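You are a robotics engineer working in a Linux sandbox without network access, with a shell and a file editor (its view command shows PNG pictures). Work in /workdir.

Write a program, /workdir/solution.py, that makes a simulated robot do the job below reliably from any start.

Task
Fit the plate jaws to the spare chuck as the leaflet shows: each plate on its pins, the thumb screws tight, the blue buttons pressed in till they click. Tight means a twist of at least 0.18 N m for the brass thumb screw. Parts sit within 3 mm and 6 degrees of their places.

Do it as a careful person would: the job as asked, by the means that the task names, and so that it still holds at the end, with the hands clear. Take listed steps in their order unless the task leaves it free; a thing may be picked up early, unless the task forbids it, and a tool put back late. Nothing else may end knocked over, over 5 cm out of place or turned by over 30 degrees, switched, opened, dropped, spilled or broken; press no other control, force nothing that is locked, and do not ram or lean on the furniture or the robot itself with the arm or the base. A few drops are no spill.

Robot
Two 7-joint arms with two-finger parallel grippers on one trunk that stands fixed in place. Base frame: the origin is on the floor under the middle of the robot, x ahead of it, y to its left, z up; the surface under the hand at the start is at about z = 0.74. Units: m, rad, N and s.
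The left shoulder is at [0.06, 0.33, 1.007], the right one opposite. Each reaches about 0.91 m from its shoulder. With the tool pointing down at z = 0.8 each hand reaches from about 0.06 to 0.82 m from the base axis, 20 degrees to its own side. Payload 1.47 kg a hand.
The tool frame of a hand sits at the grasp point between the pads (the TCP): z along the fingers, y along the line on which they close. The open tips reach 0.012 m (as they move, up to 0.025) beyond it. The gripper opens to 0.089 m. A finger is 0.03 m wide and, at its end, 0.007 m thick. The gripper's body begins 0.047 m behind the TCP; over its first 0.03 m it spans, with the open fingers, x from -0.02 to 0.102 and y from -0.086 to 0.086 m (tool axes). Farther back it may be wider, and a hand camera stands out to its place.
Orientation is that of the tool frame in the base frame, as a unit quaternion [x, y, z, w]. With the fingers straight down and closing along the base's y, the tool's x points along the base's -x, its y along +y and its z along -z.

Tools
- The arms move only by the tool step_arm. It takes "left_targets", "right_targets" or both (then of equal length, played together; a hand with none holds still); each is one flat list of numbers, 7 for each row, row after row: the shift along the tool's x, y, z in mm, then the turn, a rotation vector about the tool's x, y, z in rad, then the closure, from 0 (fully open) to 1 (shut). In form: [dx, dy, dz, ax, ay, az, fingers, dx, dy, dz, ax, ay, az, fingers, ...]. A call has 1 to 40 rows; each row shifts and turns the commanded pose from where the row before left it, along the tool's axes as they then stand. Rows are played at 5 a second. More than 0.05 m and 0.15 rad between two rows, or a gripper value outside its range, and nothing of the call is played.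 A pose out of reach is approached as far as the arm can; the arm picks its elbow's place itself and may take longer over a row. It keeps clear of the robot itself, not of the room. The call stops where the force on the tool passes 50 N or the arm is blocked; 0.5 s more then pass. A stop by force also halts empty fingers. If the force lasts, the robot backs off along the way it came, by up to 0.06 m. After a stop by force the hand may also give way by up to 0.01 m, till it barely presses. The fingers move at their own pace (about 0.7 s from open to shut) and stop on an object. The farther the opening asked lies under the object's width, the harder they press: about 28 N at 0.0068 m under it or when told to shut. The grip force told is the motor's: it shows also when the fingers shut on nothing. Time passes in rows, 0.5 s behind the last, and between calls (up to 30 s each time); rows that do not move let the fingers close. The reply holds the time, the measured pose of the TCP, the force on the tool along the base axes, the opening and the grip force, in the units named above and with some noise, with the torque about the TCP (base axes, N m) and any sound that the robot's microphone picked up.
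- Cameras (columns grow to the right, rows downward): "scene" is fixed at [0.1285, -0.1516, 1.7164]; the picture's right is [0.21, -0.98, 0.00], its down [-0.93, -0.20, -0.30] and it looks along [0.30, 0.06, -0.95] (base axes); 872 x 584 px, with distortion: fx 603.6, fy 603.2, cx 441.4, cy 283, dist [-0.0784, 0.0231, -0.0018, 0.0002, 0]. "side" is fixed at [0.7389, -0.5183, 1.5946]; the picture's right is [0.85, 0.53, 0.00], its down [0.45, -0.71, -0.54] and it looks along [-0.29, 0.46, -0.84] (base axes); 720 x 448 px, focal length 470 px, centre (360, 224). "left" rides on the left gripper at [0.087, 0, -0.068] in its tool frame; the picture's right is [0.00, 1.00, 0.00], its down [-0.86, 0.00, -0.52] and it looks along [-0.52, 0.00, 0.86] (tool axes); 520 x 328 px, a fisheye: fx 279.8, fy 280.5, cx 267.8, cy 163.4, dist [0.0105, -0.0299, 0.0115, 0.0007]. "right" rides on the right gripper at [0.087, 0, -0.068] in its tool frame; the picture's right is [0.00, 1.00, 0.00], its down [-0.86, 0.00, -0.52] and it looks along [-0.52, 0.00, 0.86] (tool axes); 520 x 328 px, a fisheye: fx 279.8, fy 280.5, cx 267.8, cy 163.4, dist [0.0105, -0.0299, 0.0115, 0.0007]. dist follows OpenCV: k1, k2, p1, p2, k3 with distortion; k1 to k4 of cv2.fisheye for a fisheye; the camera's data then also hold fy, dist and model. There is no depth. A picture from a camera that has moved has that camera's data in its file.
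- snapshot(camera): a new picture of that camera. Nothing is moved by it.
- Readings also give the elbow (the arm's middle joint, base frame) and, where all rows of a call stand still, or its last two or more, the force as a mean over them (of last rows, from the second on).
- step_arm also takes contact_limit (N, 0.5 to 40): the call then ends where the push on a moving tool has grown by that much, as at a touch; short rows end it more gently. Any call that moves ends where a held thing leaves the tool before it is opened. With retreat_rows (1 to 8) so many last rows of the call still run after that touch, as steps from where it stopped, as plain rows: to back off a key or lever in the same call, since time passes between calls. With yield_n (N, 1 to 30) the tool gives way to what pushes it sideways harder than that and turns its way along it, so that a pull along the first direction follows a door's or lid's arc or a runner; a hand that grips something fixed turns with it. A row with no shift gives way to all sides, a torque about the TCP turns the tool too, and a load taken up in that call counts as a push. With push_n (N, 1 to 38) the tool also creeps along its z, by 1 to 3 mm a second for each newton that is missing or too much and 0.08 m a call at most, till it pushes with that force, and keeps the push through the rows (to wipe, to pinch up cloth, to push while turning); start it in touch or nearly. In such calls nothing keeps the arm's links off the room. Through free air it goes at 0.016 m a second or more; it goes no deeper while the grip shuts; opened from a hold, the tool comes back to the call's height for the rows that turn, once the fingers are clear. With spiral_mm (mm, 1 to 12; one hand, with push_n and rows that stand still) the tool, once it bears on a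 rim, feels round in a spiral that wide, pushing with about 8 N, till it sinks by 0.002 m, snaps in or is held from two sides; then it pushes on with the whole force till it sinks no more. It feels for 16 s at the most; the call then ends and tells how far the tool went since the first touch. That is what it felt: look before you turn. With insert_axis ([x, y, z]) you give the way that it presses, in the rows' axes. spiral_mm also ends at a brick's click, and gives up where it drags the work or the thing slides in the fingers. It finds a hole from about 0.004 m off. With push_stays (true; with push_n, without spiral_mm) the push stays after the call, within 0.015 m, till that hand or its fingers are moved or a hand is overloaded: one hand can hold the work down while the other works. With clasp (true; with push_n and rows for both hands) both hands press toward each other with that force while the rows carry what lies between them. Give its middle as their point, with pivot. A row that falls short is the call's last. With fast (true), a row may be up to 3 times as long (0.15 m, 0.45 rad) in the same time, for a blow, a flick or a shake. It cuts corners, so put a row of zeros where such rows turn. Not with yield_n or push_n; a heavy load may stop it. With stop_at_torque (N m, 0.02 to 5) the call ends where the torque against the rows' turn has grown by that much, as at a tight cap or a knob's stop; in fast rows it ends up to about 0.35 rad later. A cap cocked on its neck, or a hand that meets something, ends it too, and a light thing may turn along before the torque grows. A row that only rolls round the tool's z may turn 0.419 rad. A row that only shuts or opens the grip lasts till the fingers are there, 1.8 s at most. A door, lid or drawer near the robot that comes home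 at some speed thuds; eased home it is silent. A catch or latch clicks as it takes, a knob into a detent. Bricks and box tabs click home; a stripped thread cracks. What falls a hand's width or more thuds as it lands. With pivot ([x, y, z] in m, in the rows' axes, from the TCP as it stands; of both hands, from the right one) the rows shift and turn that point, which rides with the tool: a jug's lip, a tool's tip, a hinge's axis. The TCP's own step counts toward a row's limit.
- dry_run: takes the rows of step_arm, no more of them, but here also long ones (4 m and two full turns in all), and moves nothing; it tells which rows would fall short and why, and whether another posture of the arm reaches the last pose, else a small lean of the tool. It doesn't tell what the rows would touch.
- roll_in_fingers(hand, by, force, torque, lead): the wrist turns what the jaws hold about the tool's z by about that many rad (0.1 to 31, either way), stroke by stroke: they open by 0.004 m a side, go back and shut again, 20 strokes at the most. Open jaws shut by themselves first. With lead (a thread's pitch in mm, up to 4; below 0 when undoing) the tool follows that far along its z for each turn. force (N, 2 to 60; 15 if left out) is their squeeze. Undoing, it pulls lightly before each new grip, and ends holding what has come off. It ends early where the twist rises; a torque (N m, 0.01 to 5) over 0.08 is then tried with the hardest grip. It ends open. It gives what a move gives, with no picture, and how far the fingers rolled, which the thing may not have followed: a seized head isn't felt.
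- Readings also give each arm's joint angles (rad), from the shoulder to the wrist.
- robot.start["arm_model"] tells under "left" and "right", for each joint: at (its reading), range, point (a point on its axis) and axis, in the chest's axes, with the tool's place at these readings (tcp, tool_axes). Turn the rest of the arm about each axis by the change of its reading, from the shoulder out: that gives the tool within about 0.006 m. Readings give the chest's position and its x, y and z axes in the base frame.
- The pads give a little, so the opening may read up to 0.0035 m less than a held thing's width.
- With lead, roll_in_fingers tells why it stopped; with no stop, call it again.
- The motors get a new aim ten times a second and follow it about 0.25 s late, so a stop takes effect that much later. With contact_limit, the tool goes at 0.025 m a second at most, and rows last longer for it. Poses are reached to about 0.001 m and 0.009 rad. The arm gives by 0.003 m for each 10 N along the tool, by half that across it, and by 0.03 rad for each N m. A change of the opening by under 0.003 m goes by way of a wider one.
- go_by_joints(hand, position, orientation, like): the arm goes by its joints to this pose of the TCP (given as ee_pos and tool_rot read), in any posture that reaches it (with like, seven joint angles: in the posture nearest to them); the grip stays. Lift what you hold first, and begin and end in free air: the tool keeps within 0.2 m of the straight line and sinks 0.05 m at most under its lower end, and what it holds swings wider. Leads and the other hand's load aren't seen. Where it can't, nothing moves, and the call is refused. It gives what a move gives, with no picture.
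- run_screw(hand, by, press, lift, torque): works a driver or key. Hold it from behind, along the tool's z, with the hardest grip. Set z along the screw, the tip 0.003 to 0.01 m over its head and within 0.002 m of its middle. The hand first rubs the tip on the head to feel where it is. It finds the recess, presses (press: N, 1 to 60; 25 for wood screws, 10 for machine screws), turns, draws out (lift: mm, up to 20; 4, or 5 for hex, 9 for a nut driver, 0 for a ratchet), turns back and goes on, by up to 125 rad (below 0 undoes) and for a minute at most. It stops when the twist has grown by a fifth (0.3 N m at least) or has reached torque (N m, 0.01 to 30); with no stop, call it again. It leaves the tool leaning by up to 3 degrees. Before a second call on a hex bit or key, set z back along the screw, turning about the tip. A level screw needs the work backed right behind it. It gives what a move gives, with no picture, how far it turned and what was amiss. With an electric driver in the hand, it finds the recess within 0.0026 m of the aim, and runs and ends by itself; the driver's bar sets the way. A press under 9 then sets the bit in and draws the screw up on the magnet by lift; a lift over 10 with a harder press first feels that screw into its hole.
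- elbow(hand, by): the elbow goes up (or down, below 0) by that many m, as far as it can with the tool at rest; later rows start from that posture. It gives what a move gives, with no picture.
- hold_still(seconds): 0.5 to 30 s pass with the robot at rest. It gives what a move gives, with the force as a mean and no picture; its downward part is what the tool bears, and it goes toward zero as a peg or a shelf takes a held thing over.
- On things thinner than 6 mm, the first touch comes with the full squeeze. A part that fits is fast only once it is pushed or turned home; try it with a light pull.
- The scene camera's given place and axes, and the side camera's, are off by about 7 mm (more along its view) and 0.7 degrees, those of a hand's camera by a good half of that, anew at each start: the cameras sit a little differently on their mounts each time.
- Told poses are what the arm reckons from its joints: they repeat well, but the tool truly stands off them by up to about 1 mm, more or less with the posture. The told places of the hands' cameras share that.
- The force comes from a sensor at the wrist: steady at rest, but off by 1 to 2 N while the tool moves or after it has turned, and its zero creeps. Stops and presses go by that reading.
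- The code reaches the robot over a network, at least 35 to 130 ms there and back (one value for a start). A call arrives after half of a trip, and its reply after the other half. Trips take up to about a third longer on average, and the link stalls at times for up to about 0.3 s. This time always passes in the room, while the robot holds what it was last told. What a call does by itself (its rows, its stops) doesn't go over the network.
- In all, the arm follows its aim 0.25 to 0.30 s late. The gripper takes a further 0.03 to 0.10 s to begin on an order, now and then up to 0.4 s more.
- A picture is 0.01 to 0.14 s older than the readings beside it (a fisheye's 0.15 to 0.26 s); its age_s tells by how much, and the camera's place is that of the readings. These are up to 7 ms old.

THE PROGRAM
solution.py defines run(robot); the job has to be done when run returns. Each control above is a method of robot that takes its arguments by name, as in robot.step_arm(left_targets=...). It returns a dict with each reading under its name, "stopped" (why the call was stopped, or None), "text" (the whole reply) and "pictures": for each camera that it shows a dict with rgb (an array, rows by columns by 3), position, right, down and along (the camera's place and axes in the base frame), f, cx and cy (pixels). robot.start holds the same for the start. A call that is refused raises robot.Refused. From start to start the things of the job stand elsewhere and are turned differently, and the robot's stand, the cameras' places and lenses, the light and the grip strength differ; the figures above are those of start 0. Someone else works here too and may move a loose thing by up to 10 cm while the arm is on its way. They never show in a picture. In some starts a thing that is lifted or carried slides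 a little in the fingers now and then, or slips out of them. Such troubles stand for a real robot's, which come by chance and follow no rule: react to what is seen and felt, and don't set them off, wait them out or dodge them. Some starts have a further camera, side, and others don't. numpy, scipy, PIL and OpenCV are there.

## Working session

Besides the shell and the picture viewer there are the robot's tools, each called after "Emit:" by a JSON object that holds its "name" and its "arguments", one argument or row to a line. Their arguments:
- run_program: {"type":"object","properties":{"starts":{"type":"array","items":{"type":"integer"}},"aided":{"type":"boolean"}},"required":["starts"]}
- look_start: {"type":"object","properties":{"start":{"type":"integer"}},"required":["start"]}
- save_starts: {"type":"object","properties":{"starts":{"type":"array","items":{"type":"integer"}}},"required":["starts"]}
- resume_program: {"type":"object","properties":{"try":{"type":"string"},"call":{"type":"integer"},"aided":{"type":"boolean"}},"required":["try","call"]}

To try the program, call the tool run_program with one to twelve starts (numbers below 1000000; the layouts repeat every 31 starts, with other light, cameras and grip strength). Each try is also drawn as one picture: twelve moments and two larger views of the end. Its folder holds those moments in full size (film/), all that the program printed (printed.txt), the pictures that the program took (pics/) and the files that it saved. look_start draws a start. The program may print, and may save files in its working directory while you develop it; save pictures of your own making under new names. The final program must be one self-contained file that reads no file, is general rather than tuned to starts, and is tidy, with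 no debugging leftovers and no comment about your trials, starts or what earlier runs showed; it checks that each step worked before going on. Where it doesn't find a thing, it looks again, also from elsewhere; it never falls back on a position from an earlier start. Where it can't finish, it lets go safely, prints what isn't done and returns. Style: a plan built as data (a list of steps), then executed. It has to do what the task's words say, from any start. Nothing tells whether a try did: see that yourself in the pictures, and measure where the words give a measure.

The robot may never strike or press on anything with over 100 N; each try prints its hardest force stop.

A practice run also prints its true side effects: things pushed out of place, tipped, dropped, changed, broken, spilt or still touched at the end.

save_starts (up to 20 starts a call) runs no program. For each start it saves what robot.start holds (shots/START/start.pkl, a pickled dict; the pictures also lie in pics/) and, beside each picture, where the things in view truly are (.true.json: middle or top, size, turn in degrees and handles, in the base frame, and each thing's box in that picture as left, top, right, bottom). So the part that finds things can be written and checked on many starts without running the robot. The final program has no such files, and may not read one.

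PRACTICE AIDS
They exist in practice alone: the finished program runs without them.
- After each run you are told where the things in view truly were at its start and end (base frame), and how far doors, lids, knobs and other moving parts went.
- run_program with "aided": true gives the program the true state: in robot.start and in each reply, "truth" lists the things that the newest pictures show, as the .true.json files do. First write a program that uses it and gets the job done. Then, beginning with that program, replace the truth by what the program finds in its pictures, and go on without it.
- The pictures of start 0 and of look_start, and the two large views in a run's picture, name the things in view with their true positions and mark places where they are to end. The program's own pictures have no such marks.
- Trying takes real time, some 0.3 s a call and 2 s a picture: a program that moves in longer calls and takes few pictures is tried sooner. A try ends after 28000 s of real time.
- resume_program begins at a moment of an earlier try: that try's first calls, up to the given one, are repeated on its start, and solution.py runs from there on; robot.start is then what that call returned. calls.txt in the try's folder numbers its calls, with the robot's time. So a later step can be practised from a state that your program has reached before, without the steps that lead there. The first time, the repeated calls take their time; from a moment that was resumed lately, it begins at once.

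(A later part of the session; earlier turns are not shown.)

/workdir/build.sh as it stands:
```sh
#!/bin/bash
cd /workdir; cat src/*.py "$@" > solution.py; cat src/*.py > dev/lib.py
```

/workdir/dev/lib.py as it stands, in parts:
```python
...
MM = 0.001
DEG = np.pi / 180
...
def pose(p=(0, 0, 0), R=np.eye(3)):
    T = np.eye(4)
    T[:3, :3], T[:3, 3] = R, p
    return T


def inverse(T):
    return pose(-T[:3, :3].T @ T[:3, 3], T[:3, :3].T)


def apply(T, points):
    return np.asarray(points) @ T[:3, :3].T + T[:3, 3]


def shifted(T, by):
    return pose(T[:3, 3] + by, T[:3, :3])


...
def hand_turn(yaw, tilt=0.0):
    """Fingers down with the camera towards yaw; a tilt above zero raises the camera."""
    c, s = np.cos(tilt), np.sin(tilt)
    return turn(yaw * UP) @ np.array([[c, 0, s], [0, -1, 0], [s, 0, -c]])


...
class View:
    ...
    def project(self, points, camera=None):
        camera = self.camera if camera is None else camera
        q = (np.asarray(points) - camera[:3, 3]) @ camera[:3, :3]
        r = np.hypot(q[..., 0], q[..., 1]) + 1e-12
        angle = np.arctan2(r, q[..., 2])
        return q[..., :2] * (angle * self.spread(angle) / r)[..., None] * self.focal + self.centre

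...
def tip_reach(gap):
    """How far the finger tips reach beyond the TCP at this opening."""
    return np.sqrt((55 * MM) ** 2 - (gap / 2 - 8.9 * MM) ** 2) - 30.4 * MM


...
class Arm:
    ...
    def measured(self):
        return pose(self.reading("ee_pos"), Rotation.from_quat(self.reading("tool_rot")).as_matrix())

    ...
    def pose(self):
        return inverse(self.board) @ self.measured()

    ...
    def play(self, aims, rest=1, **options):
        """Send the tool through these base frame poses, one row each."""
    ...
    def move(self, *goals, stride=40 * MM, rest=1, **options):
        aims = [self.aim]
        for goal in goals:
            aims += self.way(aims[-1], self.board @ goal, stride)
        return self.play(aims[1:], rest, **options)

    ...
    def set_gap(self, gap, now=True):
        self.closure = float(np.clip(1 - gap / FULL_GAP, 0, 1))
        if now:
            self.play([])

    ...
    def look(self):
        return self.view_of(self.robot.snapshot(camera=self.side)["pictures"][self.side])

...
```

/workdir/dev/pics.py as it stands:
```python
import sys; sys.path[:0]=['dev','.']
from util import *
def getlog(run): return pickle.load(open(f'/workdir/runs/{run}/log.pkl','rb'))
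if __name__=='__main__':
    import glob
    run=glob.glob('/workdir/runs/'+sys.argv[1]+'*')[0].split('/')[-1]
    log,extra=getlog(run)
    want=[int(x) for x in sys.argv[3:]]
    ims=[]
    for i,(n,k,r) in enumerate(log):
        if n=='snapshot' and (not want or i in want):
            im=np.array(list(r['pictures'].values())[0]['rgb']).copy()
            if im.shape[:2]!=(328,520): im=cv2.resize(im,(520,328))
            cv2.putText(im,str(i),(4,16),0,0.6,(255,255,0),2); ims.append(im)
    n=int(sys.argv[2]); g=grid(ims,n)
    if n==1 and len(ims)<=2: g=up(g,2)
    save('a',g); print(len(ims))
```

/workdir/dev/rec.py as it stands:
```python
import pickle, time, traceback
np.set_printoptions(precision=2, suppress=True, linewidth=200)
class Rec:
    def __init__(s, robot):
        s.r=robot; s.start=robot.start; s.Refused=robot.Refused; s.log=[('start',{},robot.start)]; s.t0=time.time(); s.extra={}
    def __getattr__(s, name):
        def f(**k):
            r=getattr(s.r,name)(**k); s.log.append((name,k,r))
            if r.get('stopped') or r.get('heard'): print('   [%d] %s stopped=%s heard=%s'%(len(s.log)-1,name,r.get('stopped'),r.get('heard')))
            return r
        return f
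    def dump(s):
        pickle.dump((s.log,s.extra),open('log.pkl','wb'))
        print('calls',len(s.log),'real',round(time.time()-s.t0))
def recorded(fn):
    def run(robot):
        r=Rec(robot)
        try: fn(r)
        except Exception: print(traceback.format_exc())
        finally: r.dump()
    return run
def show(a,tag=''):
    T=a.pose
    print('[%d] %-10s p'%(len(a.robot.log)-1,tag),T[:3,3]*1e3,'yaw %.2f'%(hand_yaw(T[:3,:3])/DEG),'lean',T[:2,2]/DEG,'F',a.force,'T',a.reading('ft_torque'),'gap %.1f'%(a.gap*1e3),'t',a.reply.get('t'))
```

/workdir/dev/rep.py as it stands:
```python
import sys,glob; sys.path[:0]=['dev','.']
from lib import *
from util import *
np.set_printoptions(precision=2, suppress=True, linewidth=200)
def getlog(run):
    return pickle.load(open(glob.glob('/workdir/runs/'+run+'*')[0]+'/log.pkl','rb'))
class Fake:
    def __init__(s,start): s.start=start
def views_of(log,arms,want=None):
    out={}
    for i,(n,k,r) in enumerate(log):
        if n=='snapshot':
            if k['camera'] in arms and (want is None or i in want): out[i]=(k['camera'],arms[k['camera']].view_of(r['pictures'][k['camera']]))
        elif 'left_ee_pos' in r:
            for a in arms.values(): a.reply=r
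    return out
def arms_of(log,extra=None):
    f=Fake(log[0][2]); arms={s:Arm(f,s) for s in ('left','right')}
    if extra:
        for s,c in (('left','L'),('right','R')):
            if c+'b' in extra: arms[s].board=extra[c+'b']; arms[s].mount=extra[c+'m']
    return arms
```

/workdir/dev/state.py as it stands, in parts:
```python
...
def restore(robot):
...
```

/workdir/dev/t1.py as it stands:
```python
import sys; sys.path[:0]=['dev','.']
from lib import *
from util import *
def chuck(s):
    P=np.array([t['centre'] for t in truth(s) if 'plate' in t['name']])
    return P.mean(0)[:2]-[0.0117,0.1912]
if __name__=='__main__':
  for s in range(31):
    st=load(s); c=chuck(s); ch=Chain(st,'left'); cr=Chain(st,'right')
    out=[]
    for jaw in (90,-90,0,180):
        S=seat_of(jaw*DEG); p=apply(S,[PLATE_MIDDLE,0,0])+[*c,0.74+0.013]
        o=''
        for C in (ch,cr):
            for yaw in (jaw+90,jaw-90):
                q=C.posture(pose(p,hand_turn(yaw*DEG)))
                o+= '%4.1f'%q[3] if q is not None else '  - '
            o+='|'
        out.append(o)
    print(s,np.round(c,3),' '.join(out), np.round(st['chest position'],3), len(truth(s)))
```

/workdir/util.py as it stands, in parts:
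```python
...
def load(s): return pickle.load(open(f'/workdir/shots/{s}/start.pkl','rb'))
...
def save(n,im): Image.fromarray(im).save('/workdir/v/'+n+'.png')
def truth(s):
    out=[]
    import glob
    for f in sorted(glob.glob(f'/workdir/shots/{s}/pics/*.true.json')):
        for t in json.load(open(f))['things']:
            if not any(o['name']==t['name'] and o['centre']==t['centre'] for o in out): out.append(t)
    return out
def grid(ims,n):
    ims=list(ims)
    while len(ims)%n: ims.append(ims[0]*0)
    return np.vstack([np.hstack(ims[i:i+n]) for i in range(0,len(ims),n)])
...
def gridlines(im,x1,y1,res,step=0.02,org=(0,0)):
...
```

```bash
cd /workdir
cat > dev/e8.py <<'EOF'
def rep(r): print({k:v for k,v in r.items() if not k.startswith(('left_','right_','chest','text','pictures','left j','right j','stopped'))})
@recorded
def run(robot):
    L,R=restore(robot)
    R.set_gap(40*MM,False)
    R.move(shifted(R.pose,[0,0,0.05]))
    def at(p,tip,gap,yaw): return pose([p[0],p[1],tip+tip_reach(gap)],hand_turn(yaw*DEG))
    def go(T): R.move(T,stride=0.02); R.play([shifted(R.aim,(R.board@T)[:3,3]-R.measured()[:3,3])])
    for w,h,yaw in (([0.341,-0.021,0.752],[-0.036+0.001,0.0746+0.001],90),([0.555,-0.02,0.752],[0.036-0.002,0.0746],90)):
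        p=apply(inverse(R.board),w); print(p*1e3)
        R.set_gap(40*MM,False)
        R.move(at(p,0.14,0.02,yaw)); R.look()
        go(at(p,0.07,0.02,yaw)); R.look()
        R.move(at(p,0.024,0.02,yaw),stride=0.02); show(R); R.look()
        R.set_gap(0); R.play([],rest=2); show(R,'shut'); R.look()
        R.move(at(p,0.14,0.02,yaw),stride=0.02); show(R); R.look()
        R.move(at(h,0.14,0.02,90)); show(R)
        go(at(h,0.0818+0.012+0.003,0.02,90)); show(R); R.look()
        r=R.play([],rest=2,push_n=8,spiral_mm=3); rep(r); show(R,'spiral'); R.look()
        for k in range(6):
            R.play([shifted(R.aim,[0,0,-0.002])],rest=2); show(R,'push')
            if R.reply.get('heard'): break
        R.look()
        R.play([shifted(R.aim,[0,0,0.002*(k+1)+0.002])],rest=3); show(R,'pull')
        R.set_gap(30*MM); R.move(shifted(R.pose,[0,0,0.05])); R.look()
EOF
./build.sh dev/rec.py dev/fits.py dev/state.py dev/e8.py
```

```text
(no output)
```

Emit:
{"name": "resume_program", "arguments": {
  "try": "019_start1",
  "call": 87
}}

```text
start 1: the program ran to its end; ended at 351 s after 61 calls; force stops 0; side effects: none; picture: runs/022_start1/film.png
truly, at the start (base frame, m): aluminium jaw plate middle [0.373, 0.273, 0.765], turned -90.0 degrees; aluminium jaw plate middle [0.521, 0.273, 0.765], turned -90.0 degrees; aluminium jaw plate middle [0.373, 0.18, 0.765], turned -90.0 degrees; aluminium jaw plate middle [0.521, 0.18, 0.765], turned -90.0 degrees; brass thumb screw middle [0.276, 0.067, 0.757], turned 0.0 degrees; brass thumb screw middle [0.281, -0.063, 0.757], turned -148.0 degrees; brass thumb screw middle [0.334, 0.045, 0.769], turned 67.0 degrees; brass thumb screw middle [0.499, -0.236, 0.769], turned -134.0 degrees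; blue rubber button middle [0.574, 0.122, 0.765], turned 15.0 degrees; blue rubber button middle [0.341, -0.021, 0.765], turned 149.0 degrees; blue rubber button middle [0.33, -0.256, 0.753], turned -71.0 degrees; blue rubber button middle [0.513, -0.074, 0.765], turned 120.0 degrees; blue rubber button middle [0.284, -0.155, 0.753], turned -164.0 degrees; blue rubber button middle [0.555, -0.02, 0.765], turned 100.0 degrees; blue rubber button middle [0.445, -0.26, 0.749], turned 179.0 degrees; blue rubber button middle [0.576, -0.221, 0.765], turned -130.0 degrees
truly, at the end (base frame, m): aluminium jaw plate middle [0.373, 0.273, 0.765], turned -90.0 degrees; aluminium jaw plate middle [0.521, 0.273, 0.765], turned -90.0 degrees; aluminium jaw plate middle [0.436, 0.103, 0.817], turned 89.0 degrees; aluminium jaw plate middle [0.521, 0.18, 0.765], turned -90.0 degrees; brass thumb screw middle [0.276, 0.067, 0.757], turned 0.0 degrees; brass thumb screw middle [0.281, -0.063, 0.757], turned -148.0 degrees; brass thumb screw middle [0.435, 0.09, 0.822], turned 46.0 degrees; brass thumb screw middle [0.499, -0.236, 0.769], turned -134.0 degrees; blue rubber button middle [0.574, 0.122, 0.765], turned 15.0 degrees; blue rubber button middle [0.4, 0.111, 0.827], turned 149.0 degrees; blue rubber button middle [0.33, -0.256, 0.753], turned -71.0 degrees; blue rubber button middle [0.513, -0.074, 0.765], turned 120.0 degrees; blue rubber button middle [0.284, -0.155, 0.753], turned -164.0 degrees; blue rubber button middle [0.472, 0.11, 0.827], turned 101.0 degrees; blue rubber button middle [0.445, -0.26, 0.749], turned 179.0 degrees; blue rubber button middle [0.576, -0.221, 0.765], turned -130.0 degrees
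 gap 19.6 t 307.9
[23] push       p [-34.76  75.03 110.28] yaw 90.03 lean [-0.13  0.31] F [-3.82 -6.09 14.3 ] T [-0.15  0.18  0.  ] gap 19.6 t 309.2
[24] push       p [-34.46  75.73 110.18] yaw 90.03 lean [-0.05  0.39] F [-4.63 -7.18 17.8 ] T [-0.15  0.2   0.  ] gap 19.6 t 310.4
[25] push       p [-34.26  76.03 110.08] yaw 90.03 lean [0.03 0.47] F [-4.43 -7.38 20.4 ] T [-0.1   0.18  0.  ] gap 19.6 t 311.7
[27] pull       p [-34.46  75.83 110.18] yaw 90.20 lean [-0.05  0.39] F [ 2.81  3.09 -3.7 ] T [ 0.1  -0.06  0.05] gap 19.6 t 313.3
[120.3  -55.75  12.11]
[36]            p [119.98 -55.94  47.01] yaw 89.87 lean [-0.13 -0.34] F [ 0.3 -0.5 -0.2] T [0.04 0.04 0.03] gap 40.4 t 322.5
[39] shut       p [120.28 -56.24  47.51] yaw 89.71 lean [-0.05 -0.26] F [ 0.3 -0.4  0.2] T [0.01 0.05 0.03] gap 19.6 t 324.9
[41]            p [120.42 -55.8  164.21] yaw 89.71 lean [-0.05 -0.26] F [ 0.2 -0.3 -0.5] T [0.01 0.04 0.02] gap 19.6 t 327.1
[43]            p [ 34.21  75.19 163.82] yaw 89.87 lean [-0.05 -0.26] F [ 0.1 -0.1 -0.5] T [-0.02  0.02  0.03] gap 19.6 t 328.9
[45]            p [ 34.63  74.78 121.62] yaw 89.71 lean [-0.05 -0.26] F [-0.2 -0.2 -0.3] T [-0.01 -0.03  0.02] gap 19.6 t 331.4
   [47] step_arm stopped=stopped in row 2 (right hand): it sank and bears again, or is held from two sides; the commanded pose is now the measured one heard=snap
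{'t': 338.5, 'the right tool went since the first touch': [0.0031, -0.0019, -0.0083], 'heard': 'snap'}
[47] spiral     p [ 37.54  73.27 109.02] yaw 89.87 lean [0.19 1.12] F [ 0.1 -0.6  0.6] T [ 0.05 -0.01  0.03] gap 19.6 t 338.5
[49] push       p [ 37.54  73.17 109.02] yaw 89.87 lean [0.19 1.12] F [-1.01 -2.    3.6 ] T [-0.02  0.04  0.03] gap 19.6 t 339.9
[50] push       p [ 37.54  73.17 108.92] yaw 89.87 lean [0.36 1.12] F [-2.41 -3.79  6.5 ] T [0.   0.07 0.03] gap 19.6 t 341.1
[51] push       p [ 37.54  73.17 108.92] yaw 89.87 lean [0.36 1.12] F [-3.82 -4.99  9.9 ] T [-0.05  0.07  0.02] gap 19.6 t 342.4
[52] push       p [ 37.64  73.17 108.92] yaw 89.87 lean [0.28 1.2 ] F [-4.82 -6.68 13.4 ] T [-0.04  0.14  0.01] gap 19.6 t 343.6
[53] push       p [ 37.74  73.37 108.82] yaw 89.87 lean [0.28 1.2 ] F [-5.43 -7.88 16.1 ] T [-0.05  0.24  0.01] gap 19.6 t 344.9
[54] push       p [ 38.24  74.06 108.52] yaw 89.87 lean [0.52 1.28] F [-5.63 -7.48 18.4 ] T [-0.09  0.21  0.  ] gap 19.6 t 346.2
[56] pull       p [ 37.84  73.17 109.02] yaw 89.87 lean [0.36 1.12] F [ 0.2 -0.2 -4.7] T [ 0.05 -0.11  0.02] gap 19.6 t 347.7
calls 60 real 111
```

```bash
cd /workdir && cat $(ls -d runs/* | tail -1)/printed.txt | cut -c1-200; python3 dev/pics.py 022 3
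```

```text
[-93.7  -56.27  11.99]
[7]            p [-93.92 -55.86  47.79] yaw 90.03 lean [-0.13  0.14] F [ 0.4 -0.2  0.3] T [0.   0.07 0.02] gap 39.6 t 291.8
[10] shut       p [-93.92 -55.86  47.99] yaw 90.03 lean [-0.13  0.14] F [ 0.6 -0.4  0.3] T [0.02 0.06 0.02] gap 19.6 t 294.2
[12]            p [-93.58 -56.02 164.19] yaw 90.03 lean [-0.13  0.14] F [ 0.4 -0.  -0.3] T [-0.04  0.06  0.02] gap 19.6 t 296.6
[14]            p [-35.19  75.75 163.28] yaw 90.03 lean [-0.13  0.14] F [ 0.4 -0.3 -0.3] T [0.   0.06 0.02] gap 19.6 t 298.3
[16]            p [-34.66  76.13 120.98] yaw 90.03 lean [-0.13  0.14] F [ 0.2 -0.2  0. ] T [-0.02  0.03  0.03] gap 19.6 t 300.8
   [18] step_arm stopped=stopped in row 2 (right hand): it sank and bears again, or is held from two sides; the commanded pose is now the measured one heard=snap
{'t': 304.1, 'the right tool went since the first touch': [-0.0002, -0.0008, -0.0071], 'heard': 'snap'}
[18] spiral     p [-34.96  74.83 110.38] yaw 90.03 lean [-0.13  0.31] F [1.1 0.2 0.9] T [0.05 0.06 0.03] gap 19.6 t 304.1
[20] push       p [-34.96  74.83 110.28] yaw 90.03 lean [-0.13  0.31] F [-0.51 -1.5   4.2 ] T [-0.04  0.08  0.03] gap 19.6 t 305.4
[21] push       p [-34.86  74.83 110.28] yaw 90.03 lean [-0.13  0.31] F [-1.61 -3.39  7.6 ] T [-0.03  0.11  0.02] gap 19.6 t 306.7
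[22] push       p [-34.86  74.93 110.28] yaw 90.03 lean [-0.13  0.31] F [-2.72 -4.49 11.2 ] T [-0.12  0.15  0.  ] gap 19.6 t 307.9
[23] push       p [-34.76  75.03 110.28] yaw 90.03 lean [-0.13  0.31] F [-3.82 -6.09 14.3 ] T [-0.15  0.18  0.  ] gap 19.6 t 309.2
[24] push       p [-34.46  75.73 110.18] yaw 90.03 lean [-0.05  0.39] F [-4.63 -7.18 17.8 ] T [-0.15  0.2   0.  ] gap 19.6 t 310.4
[25] push       p [-34.26  76.03 110.08] yaw 90.03 lean [0.03 0.47] F [-4.43 -7.38 20.4 ] T [-0.1   0.18  0.  ] gap 19.6 t 311.7
[27] pull       p [-34.46  75.83 110.18] yaw 90.20 lean [-0.05  0.39] F [ 2.81  3.09 -3.7 ] T [ 0.1  -0.06  0.05] gap 19.6 t 313.3
[120.3  -55.75  12.11]
[36]            p [119.98 -55.94  47.01] yaw 89.87 lean [-0.13 -0.34] F [ 0.3 -0.5 -0.2] T [0.04 0.04 0.03] gap 40.4 t 322.5
[39] shut       p [120.28 -56.24  47.51] yaw 89.71 lean [-0.05 -0.26] F [ 0.3 -0.4  0.2] T [0.01 0.05 0.03] gap 19.6 t 324.9
[41]            p [120.42 -55.8  164.21] yaw 89.71 lean [-0.05 -0.26] F [ 0.2 -0.3 -0.5] T [0.01 0.04 0.02] gap 19.6 t 327.1
[43]            p [ 34.21  75.19 163.82] yaw 89.87 lean [-0.05 -0.26] F [ 0.1 -0.1 -0.5] T [-0.02  0.02  0.03] gap 19.6 t 328.9
[45]            p [ 34.63  74.78 121.62] yaw 89.71 lean [-0.05 -0.26] F [-0.2 -0.2 -0.3] T [-0.01 -0.03  0.02] gap 19.6 t 331.4
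   [47] step_arm stopped=stopped in row 2 (right hand): it sank and bears again, or is held from two sides; the commanded pose is now the measured one heard=snap
{'t': 338.5, 'the right tool went since the first touch': [0.0031, -0.0019, -0.0083], 'heard': 'snap'}
[47] spiral     p [ 37.54  73.27 109.02] yaw 89.87 lean [0.19 1.12] F [ 0.1 -0.6  0.6] T [ 0.05 -0.01  0.03] gap 19.6 t 338.5
[49] push       p [ 37.54  73.17 109.02] yaw 89.87 lean [0.19 1.12] F [-1.01 -2.    3.6 ] T [-0.02  0.04  0.03] gap 19.6 t 339.9
[50] push       p [ 37.54  73.17 108.92] yaw 89.87 lean [0.36 1.12] F [-2.41 -3.79  6.5 ] T [0.   0.07 0.03] gap 19.6 t 341.1
[51] push       p [ 37.54  73.17 108.92] yaw 89.87 lean [0.36 1.12] F [-3.82 -4.99  9.9 ] T [-0.05  0.07  0.02] gap 19.6 t 342.4
[52] push       p [ 37.64  73.17 108.92] yaw 89.87 lean [0.28 1.2 ] F [-4.82 -6.68 13.4 ] T [-0.04  0.14  0.01] gap 19.6 t 343.6
[53] push       p [ 37.74  73.37 108.82] yaw 89.87 lean [0.28 1.2 ] F [-5.43 -7.88 16.1 ] T [-0.05  0.24  0.01] gap 19.6 t 344.9
[54] push       p [ 38.24  74.06 108.52] yaw 89.87 lean [0.52 1.28] F [-5.63 -7.48 18.4 ] T [-0.09  0.21  0.  ] gap 19.6 t 346.2
[56] pull       p [ 37.84  73.17 109.02] yaw 89.87 lean [0.36 1.12] F [ 0.2 -0.2 -4.7] T [ 0.05 -0.11  0.02] gap 19.6 t 347.7
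calls 60 real 111
18
```

View /workdir/v/a.png

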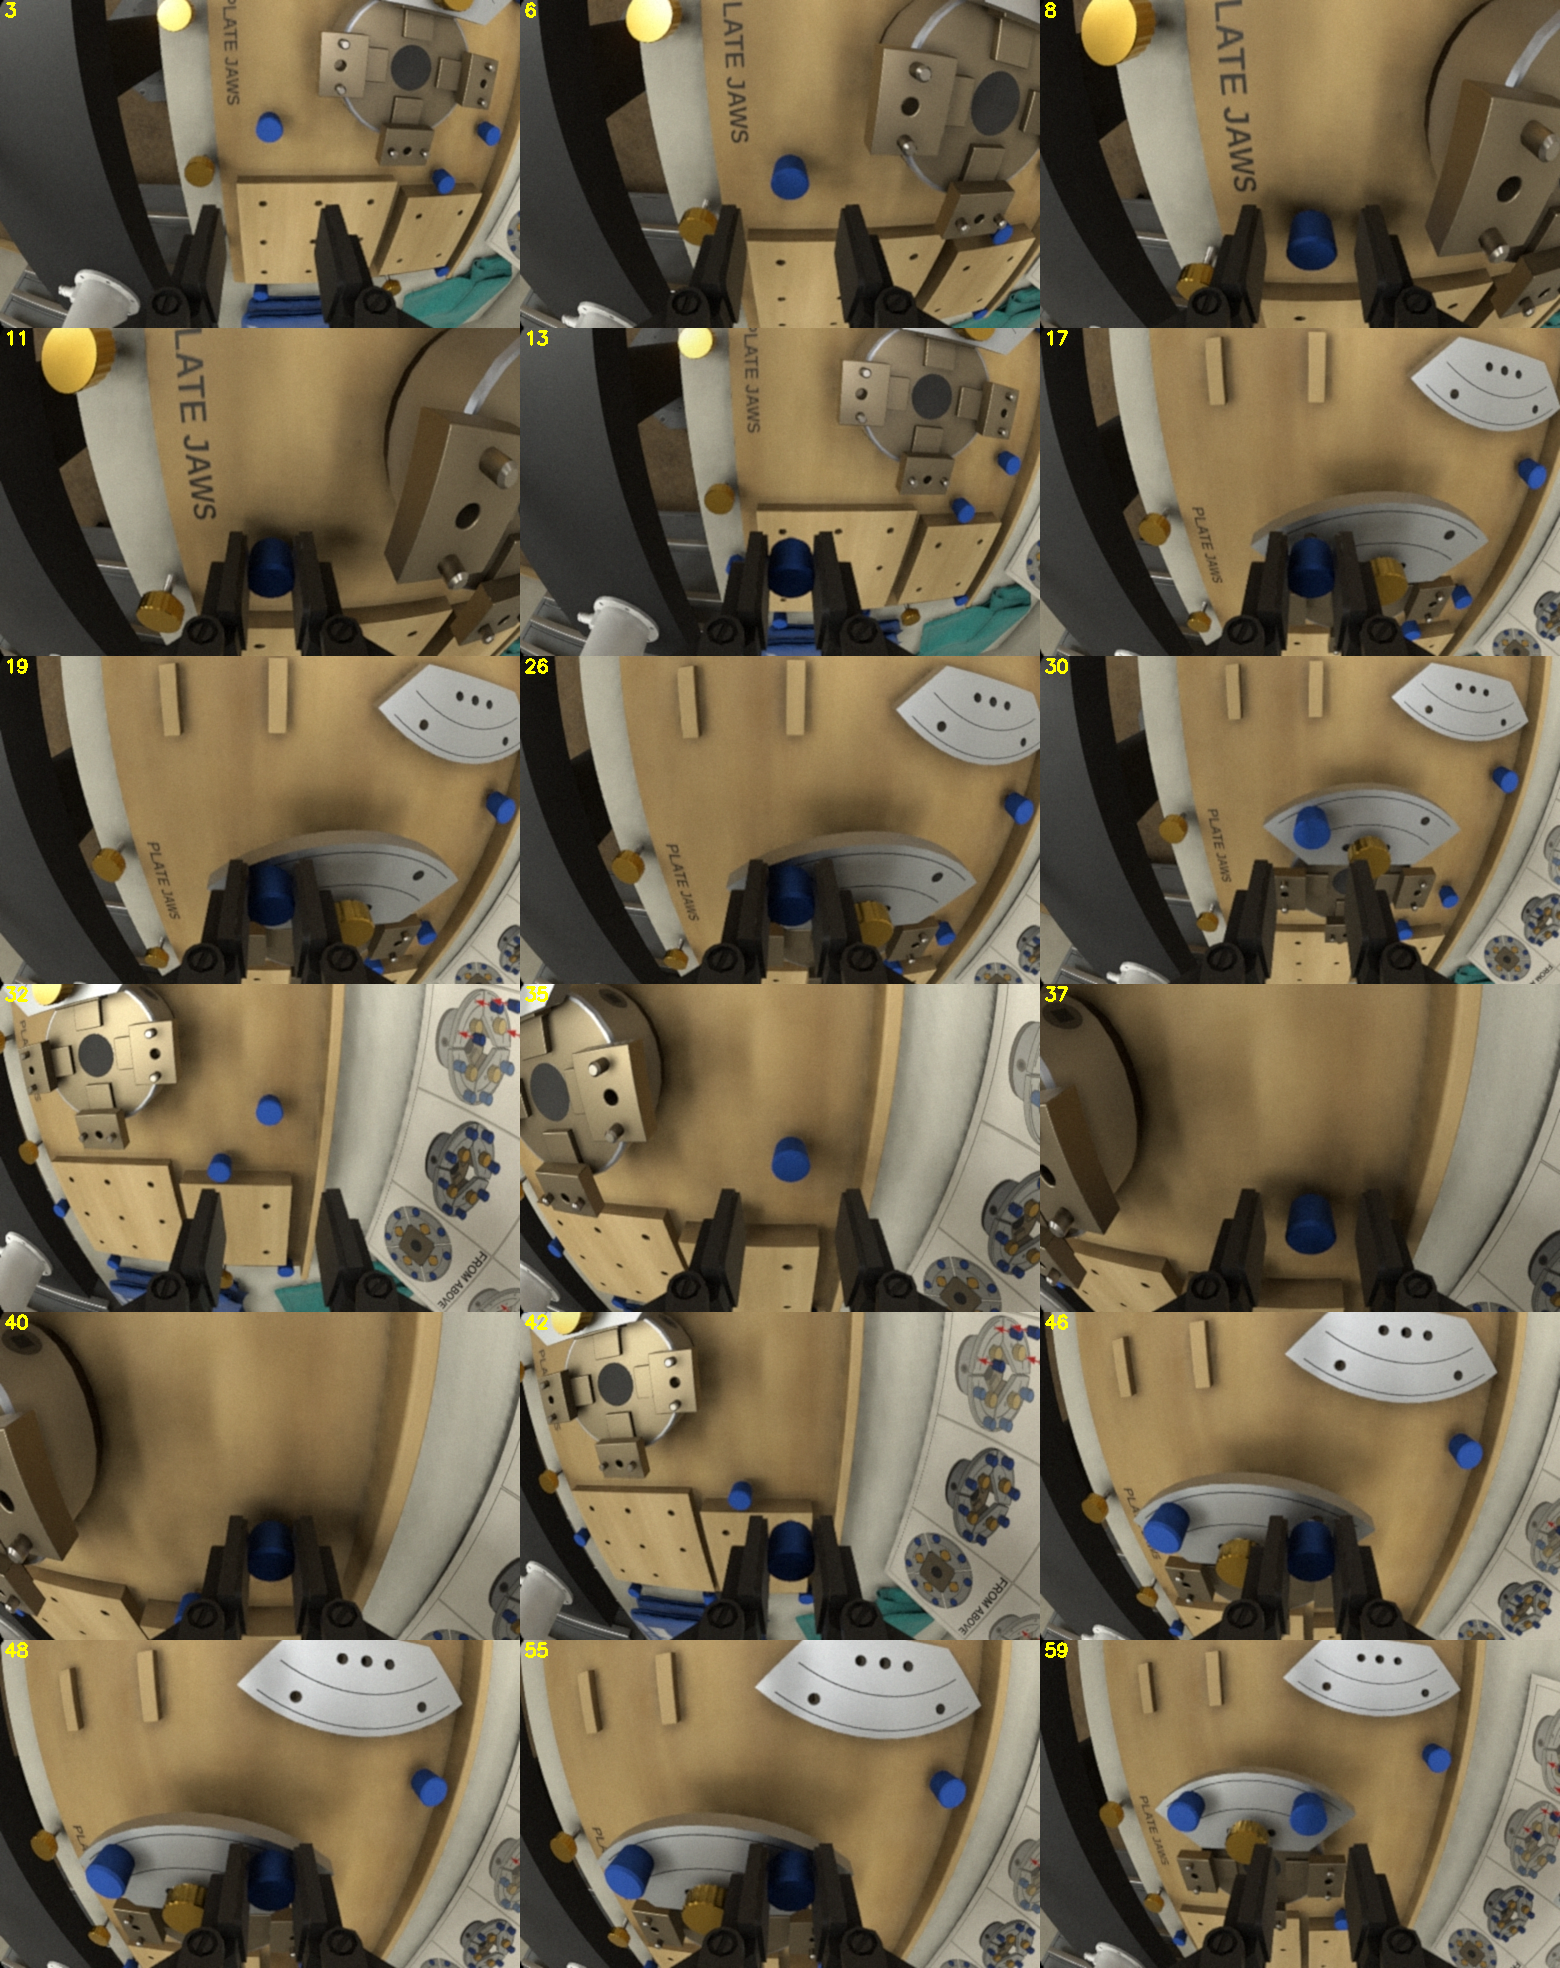

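```bash
cd /workdir
cat > dev/t4.py <<'EOF'
from t1 import *
import collections
cnt=collections.Counter()
for s in range(31):
    c=chuck(s); out=[]
    for t in truth(s):
        if 'plate' in t['name']: continue
        p=(np.array(t['centre'])-[*c,0.74])*1e3; k='S' if 'screw' in t['name'] else 'B'
        if t['tilt']>2: out.append('%s%d(%d,%d,%d)'%(k,t['tilt'],*np.round(p)))
        cnt[k,'up' if t['tilt']<=2 else 'lean' if t['tilt']<55 else 'lie' if t['tilt']<130 else 'down']+=1
    print(s,' '.join(out))
print(cnt)
EOF
python3 dev/t4.py
```

```text
0 S3(148,-192,29) S180(48,-304,17) S65(144,-102,21) B180(-89,-303,13) B86(-159,-9,9) B86(-158,-236,9) B86(-158,-87,9)
1 B86(10,-295,9)
2 S37(27,-168,29) B86(-162,-216,9)
3 S9(156,56,33) B86(-158,-25,9)
4 S7(156,15,34) S42(26,-211,30) B86(-157,-249,9)
5 
6 S180(53,-299,17) S42(-8,-263,30) B86(-19,-94,21) B87(-153,-205,9) B86(-157,-84,9)
7 S65(143,-79,21) S10(147,-160,29) B86(-35,-300,9)
8 S65(139,5,21) B86(-35,-298,9) B86(42,-297,9)
9 S34(28,-158,29) S25(-125,-177,28) B180(-174,-261,13) B86(131,-89,21) B86(-158,2,9)
10 B86(195,-254,9) B180(-139,-322,13)
11 
12 S6(144,-247,34) B86(-159,-97,9) B86(-158,-4,9)
13 B86(75,-295,9)
14 B86(-164,-118,9)
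15 S5(130,-121,34)
16 B86(-159,-231,9) B86(14,-295,9)
17 S5(157,-226,34) B86(55,-296,9)
18 B86(-104,-302,9) B86(32,-299,9)
19 S180(230,-208,17) S180(43,-304,17) B180(-12,-303,13)
20 S65(137,-70,21) B86(5,-294,9) B3(152,-147,25) B86(-159,10,9)
21 S180(55,-300,17) B86(-114,-94,21)
22 S13(154,-130,29) S3(157,-28,34)
23 S3(148,-159,29)
24 B86(-162,-152,9)
25 S90(-102,-298,13)
26 B90(-153,-187,10) B180(19,-302,13)
27 S180(104,-336,17) B86(-122,-298,9)
28 
29 S3(153,-153,29) B86(-91,-300,9) B86(54,-297,9)
30 S3(153,-186,29)
Counter({('B', 'up'): 209, ('S', 'up'): 96, ('B', 'lie'): 33, ('S', 'lean'): 17, ('S', 'down'): 6, ('S', 'lie'): 5, ('B', 'down'): 5, ('B', 'lean'): 1})
```

```bash
cd /workdir && cat > dev/t5.py <<'EOF'
from t1 import *
ims=[]
for s in [2,4,6,9,10,14,19,27]:
    st=load(s); p=st['pictures']['scene']; c=chuck(s)
    res=0.002; xs=np.arange(0.40,-0.24,-res); ys=np.arange(0.50,-0.60,-res)
    X,Y=np.meshgrid(xs,ys,indexing='ij'); P=np.stack([X+c[0],Y+c[1],0*X+0.745],-1)
    R=np.array([p['right'],p['down'],p['along']]); q=(P-p['position'])@R.T
    K=np.array([[p['f'],0,p['cx']],[0,p['fy'],p['cy']],[0,0,1]])
    uv=cv2.projectPoints(q.reshape(-1,3),np.zeros(3),np.zeros(3),K,np.array(p['dist']))[0].reshape(*X.shape,2).astype(np.float32)
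    im=cv2.remap(np.array(p['rgb']),uv[...,0],uv[...,1],cv2.INTER_LINEAR)
    im=gridlines(im,0.40,0.50,res,0.1); cv2.putText(im,str(s),(500,310),0,0.7,(0,255,0),2); ims.append(im)
save('a',grid(ims,3))
EOF
python3 dev/t5.py
```

```text
(no output)
```

View /workdir/v/a.png

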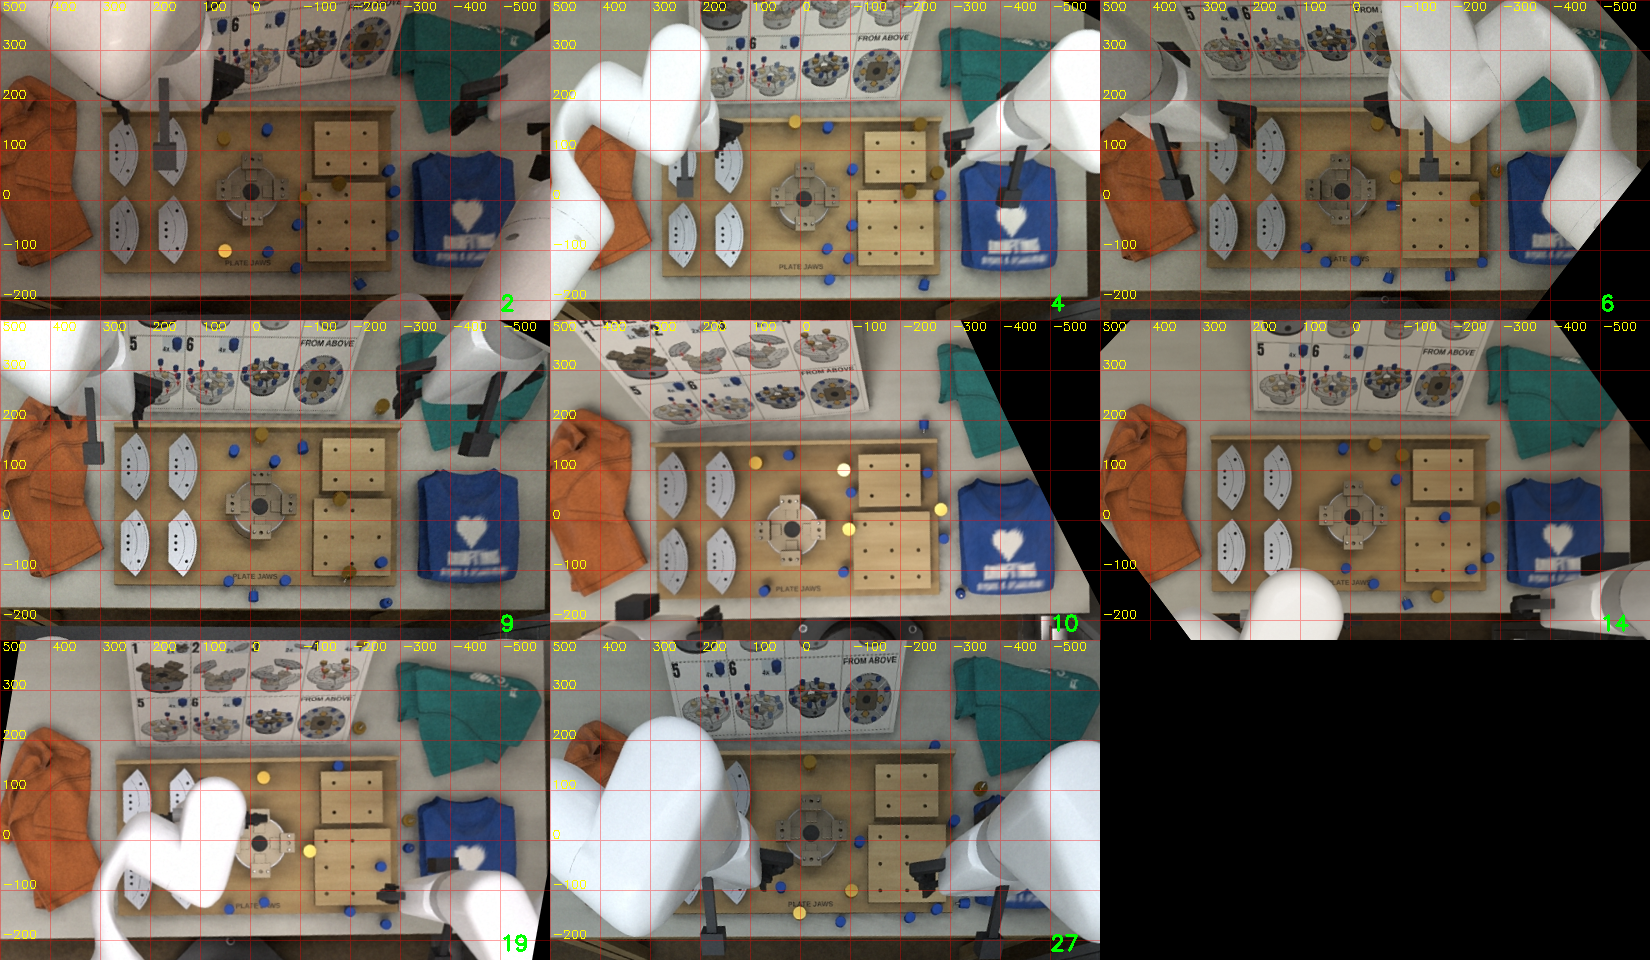

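```bash
cd /workdir && cat > dev/t6.py <<'EOF'
from rep import *
log,ex=getlog('009'); arms=arms_of(log,ex); V=views_of(log,arms)
def ortho(v,z,x0,x1,y0,y1,res=0.0004,step=0.02):
    X,Y=np.meshgrid(np.arange(x1,x0,-res),np.arange(y1,y0,-res),indexing='ij')
    uv=v.project(np.stack([X,Y,0*X+z],-1)).astype(np.float32)
    return gridlines(cv2.remap(v.rgb,uv[...,0],uv[...,1],cv2.INTER_CUBIC),x1,y1,res,step)
if __name__=='__main__':
    ims=[ortho(V[i][1],z,-0.2,0.2,-0.36,-0.08,0.0005) for i,z in ((9,0.0246),(9,0.0339),(9,0.012),(7,0.012),(7,0.029),(7,0.0))]
    save('a',grid(ims,3))
EOF
cd dev && python3 t6.py
```

```text
(no output)
```

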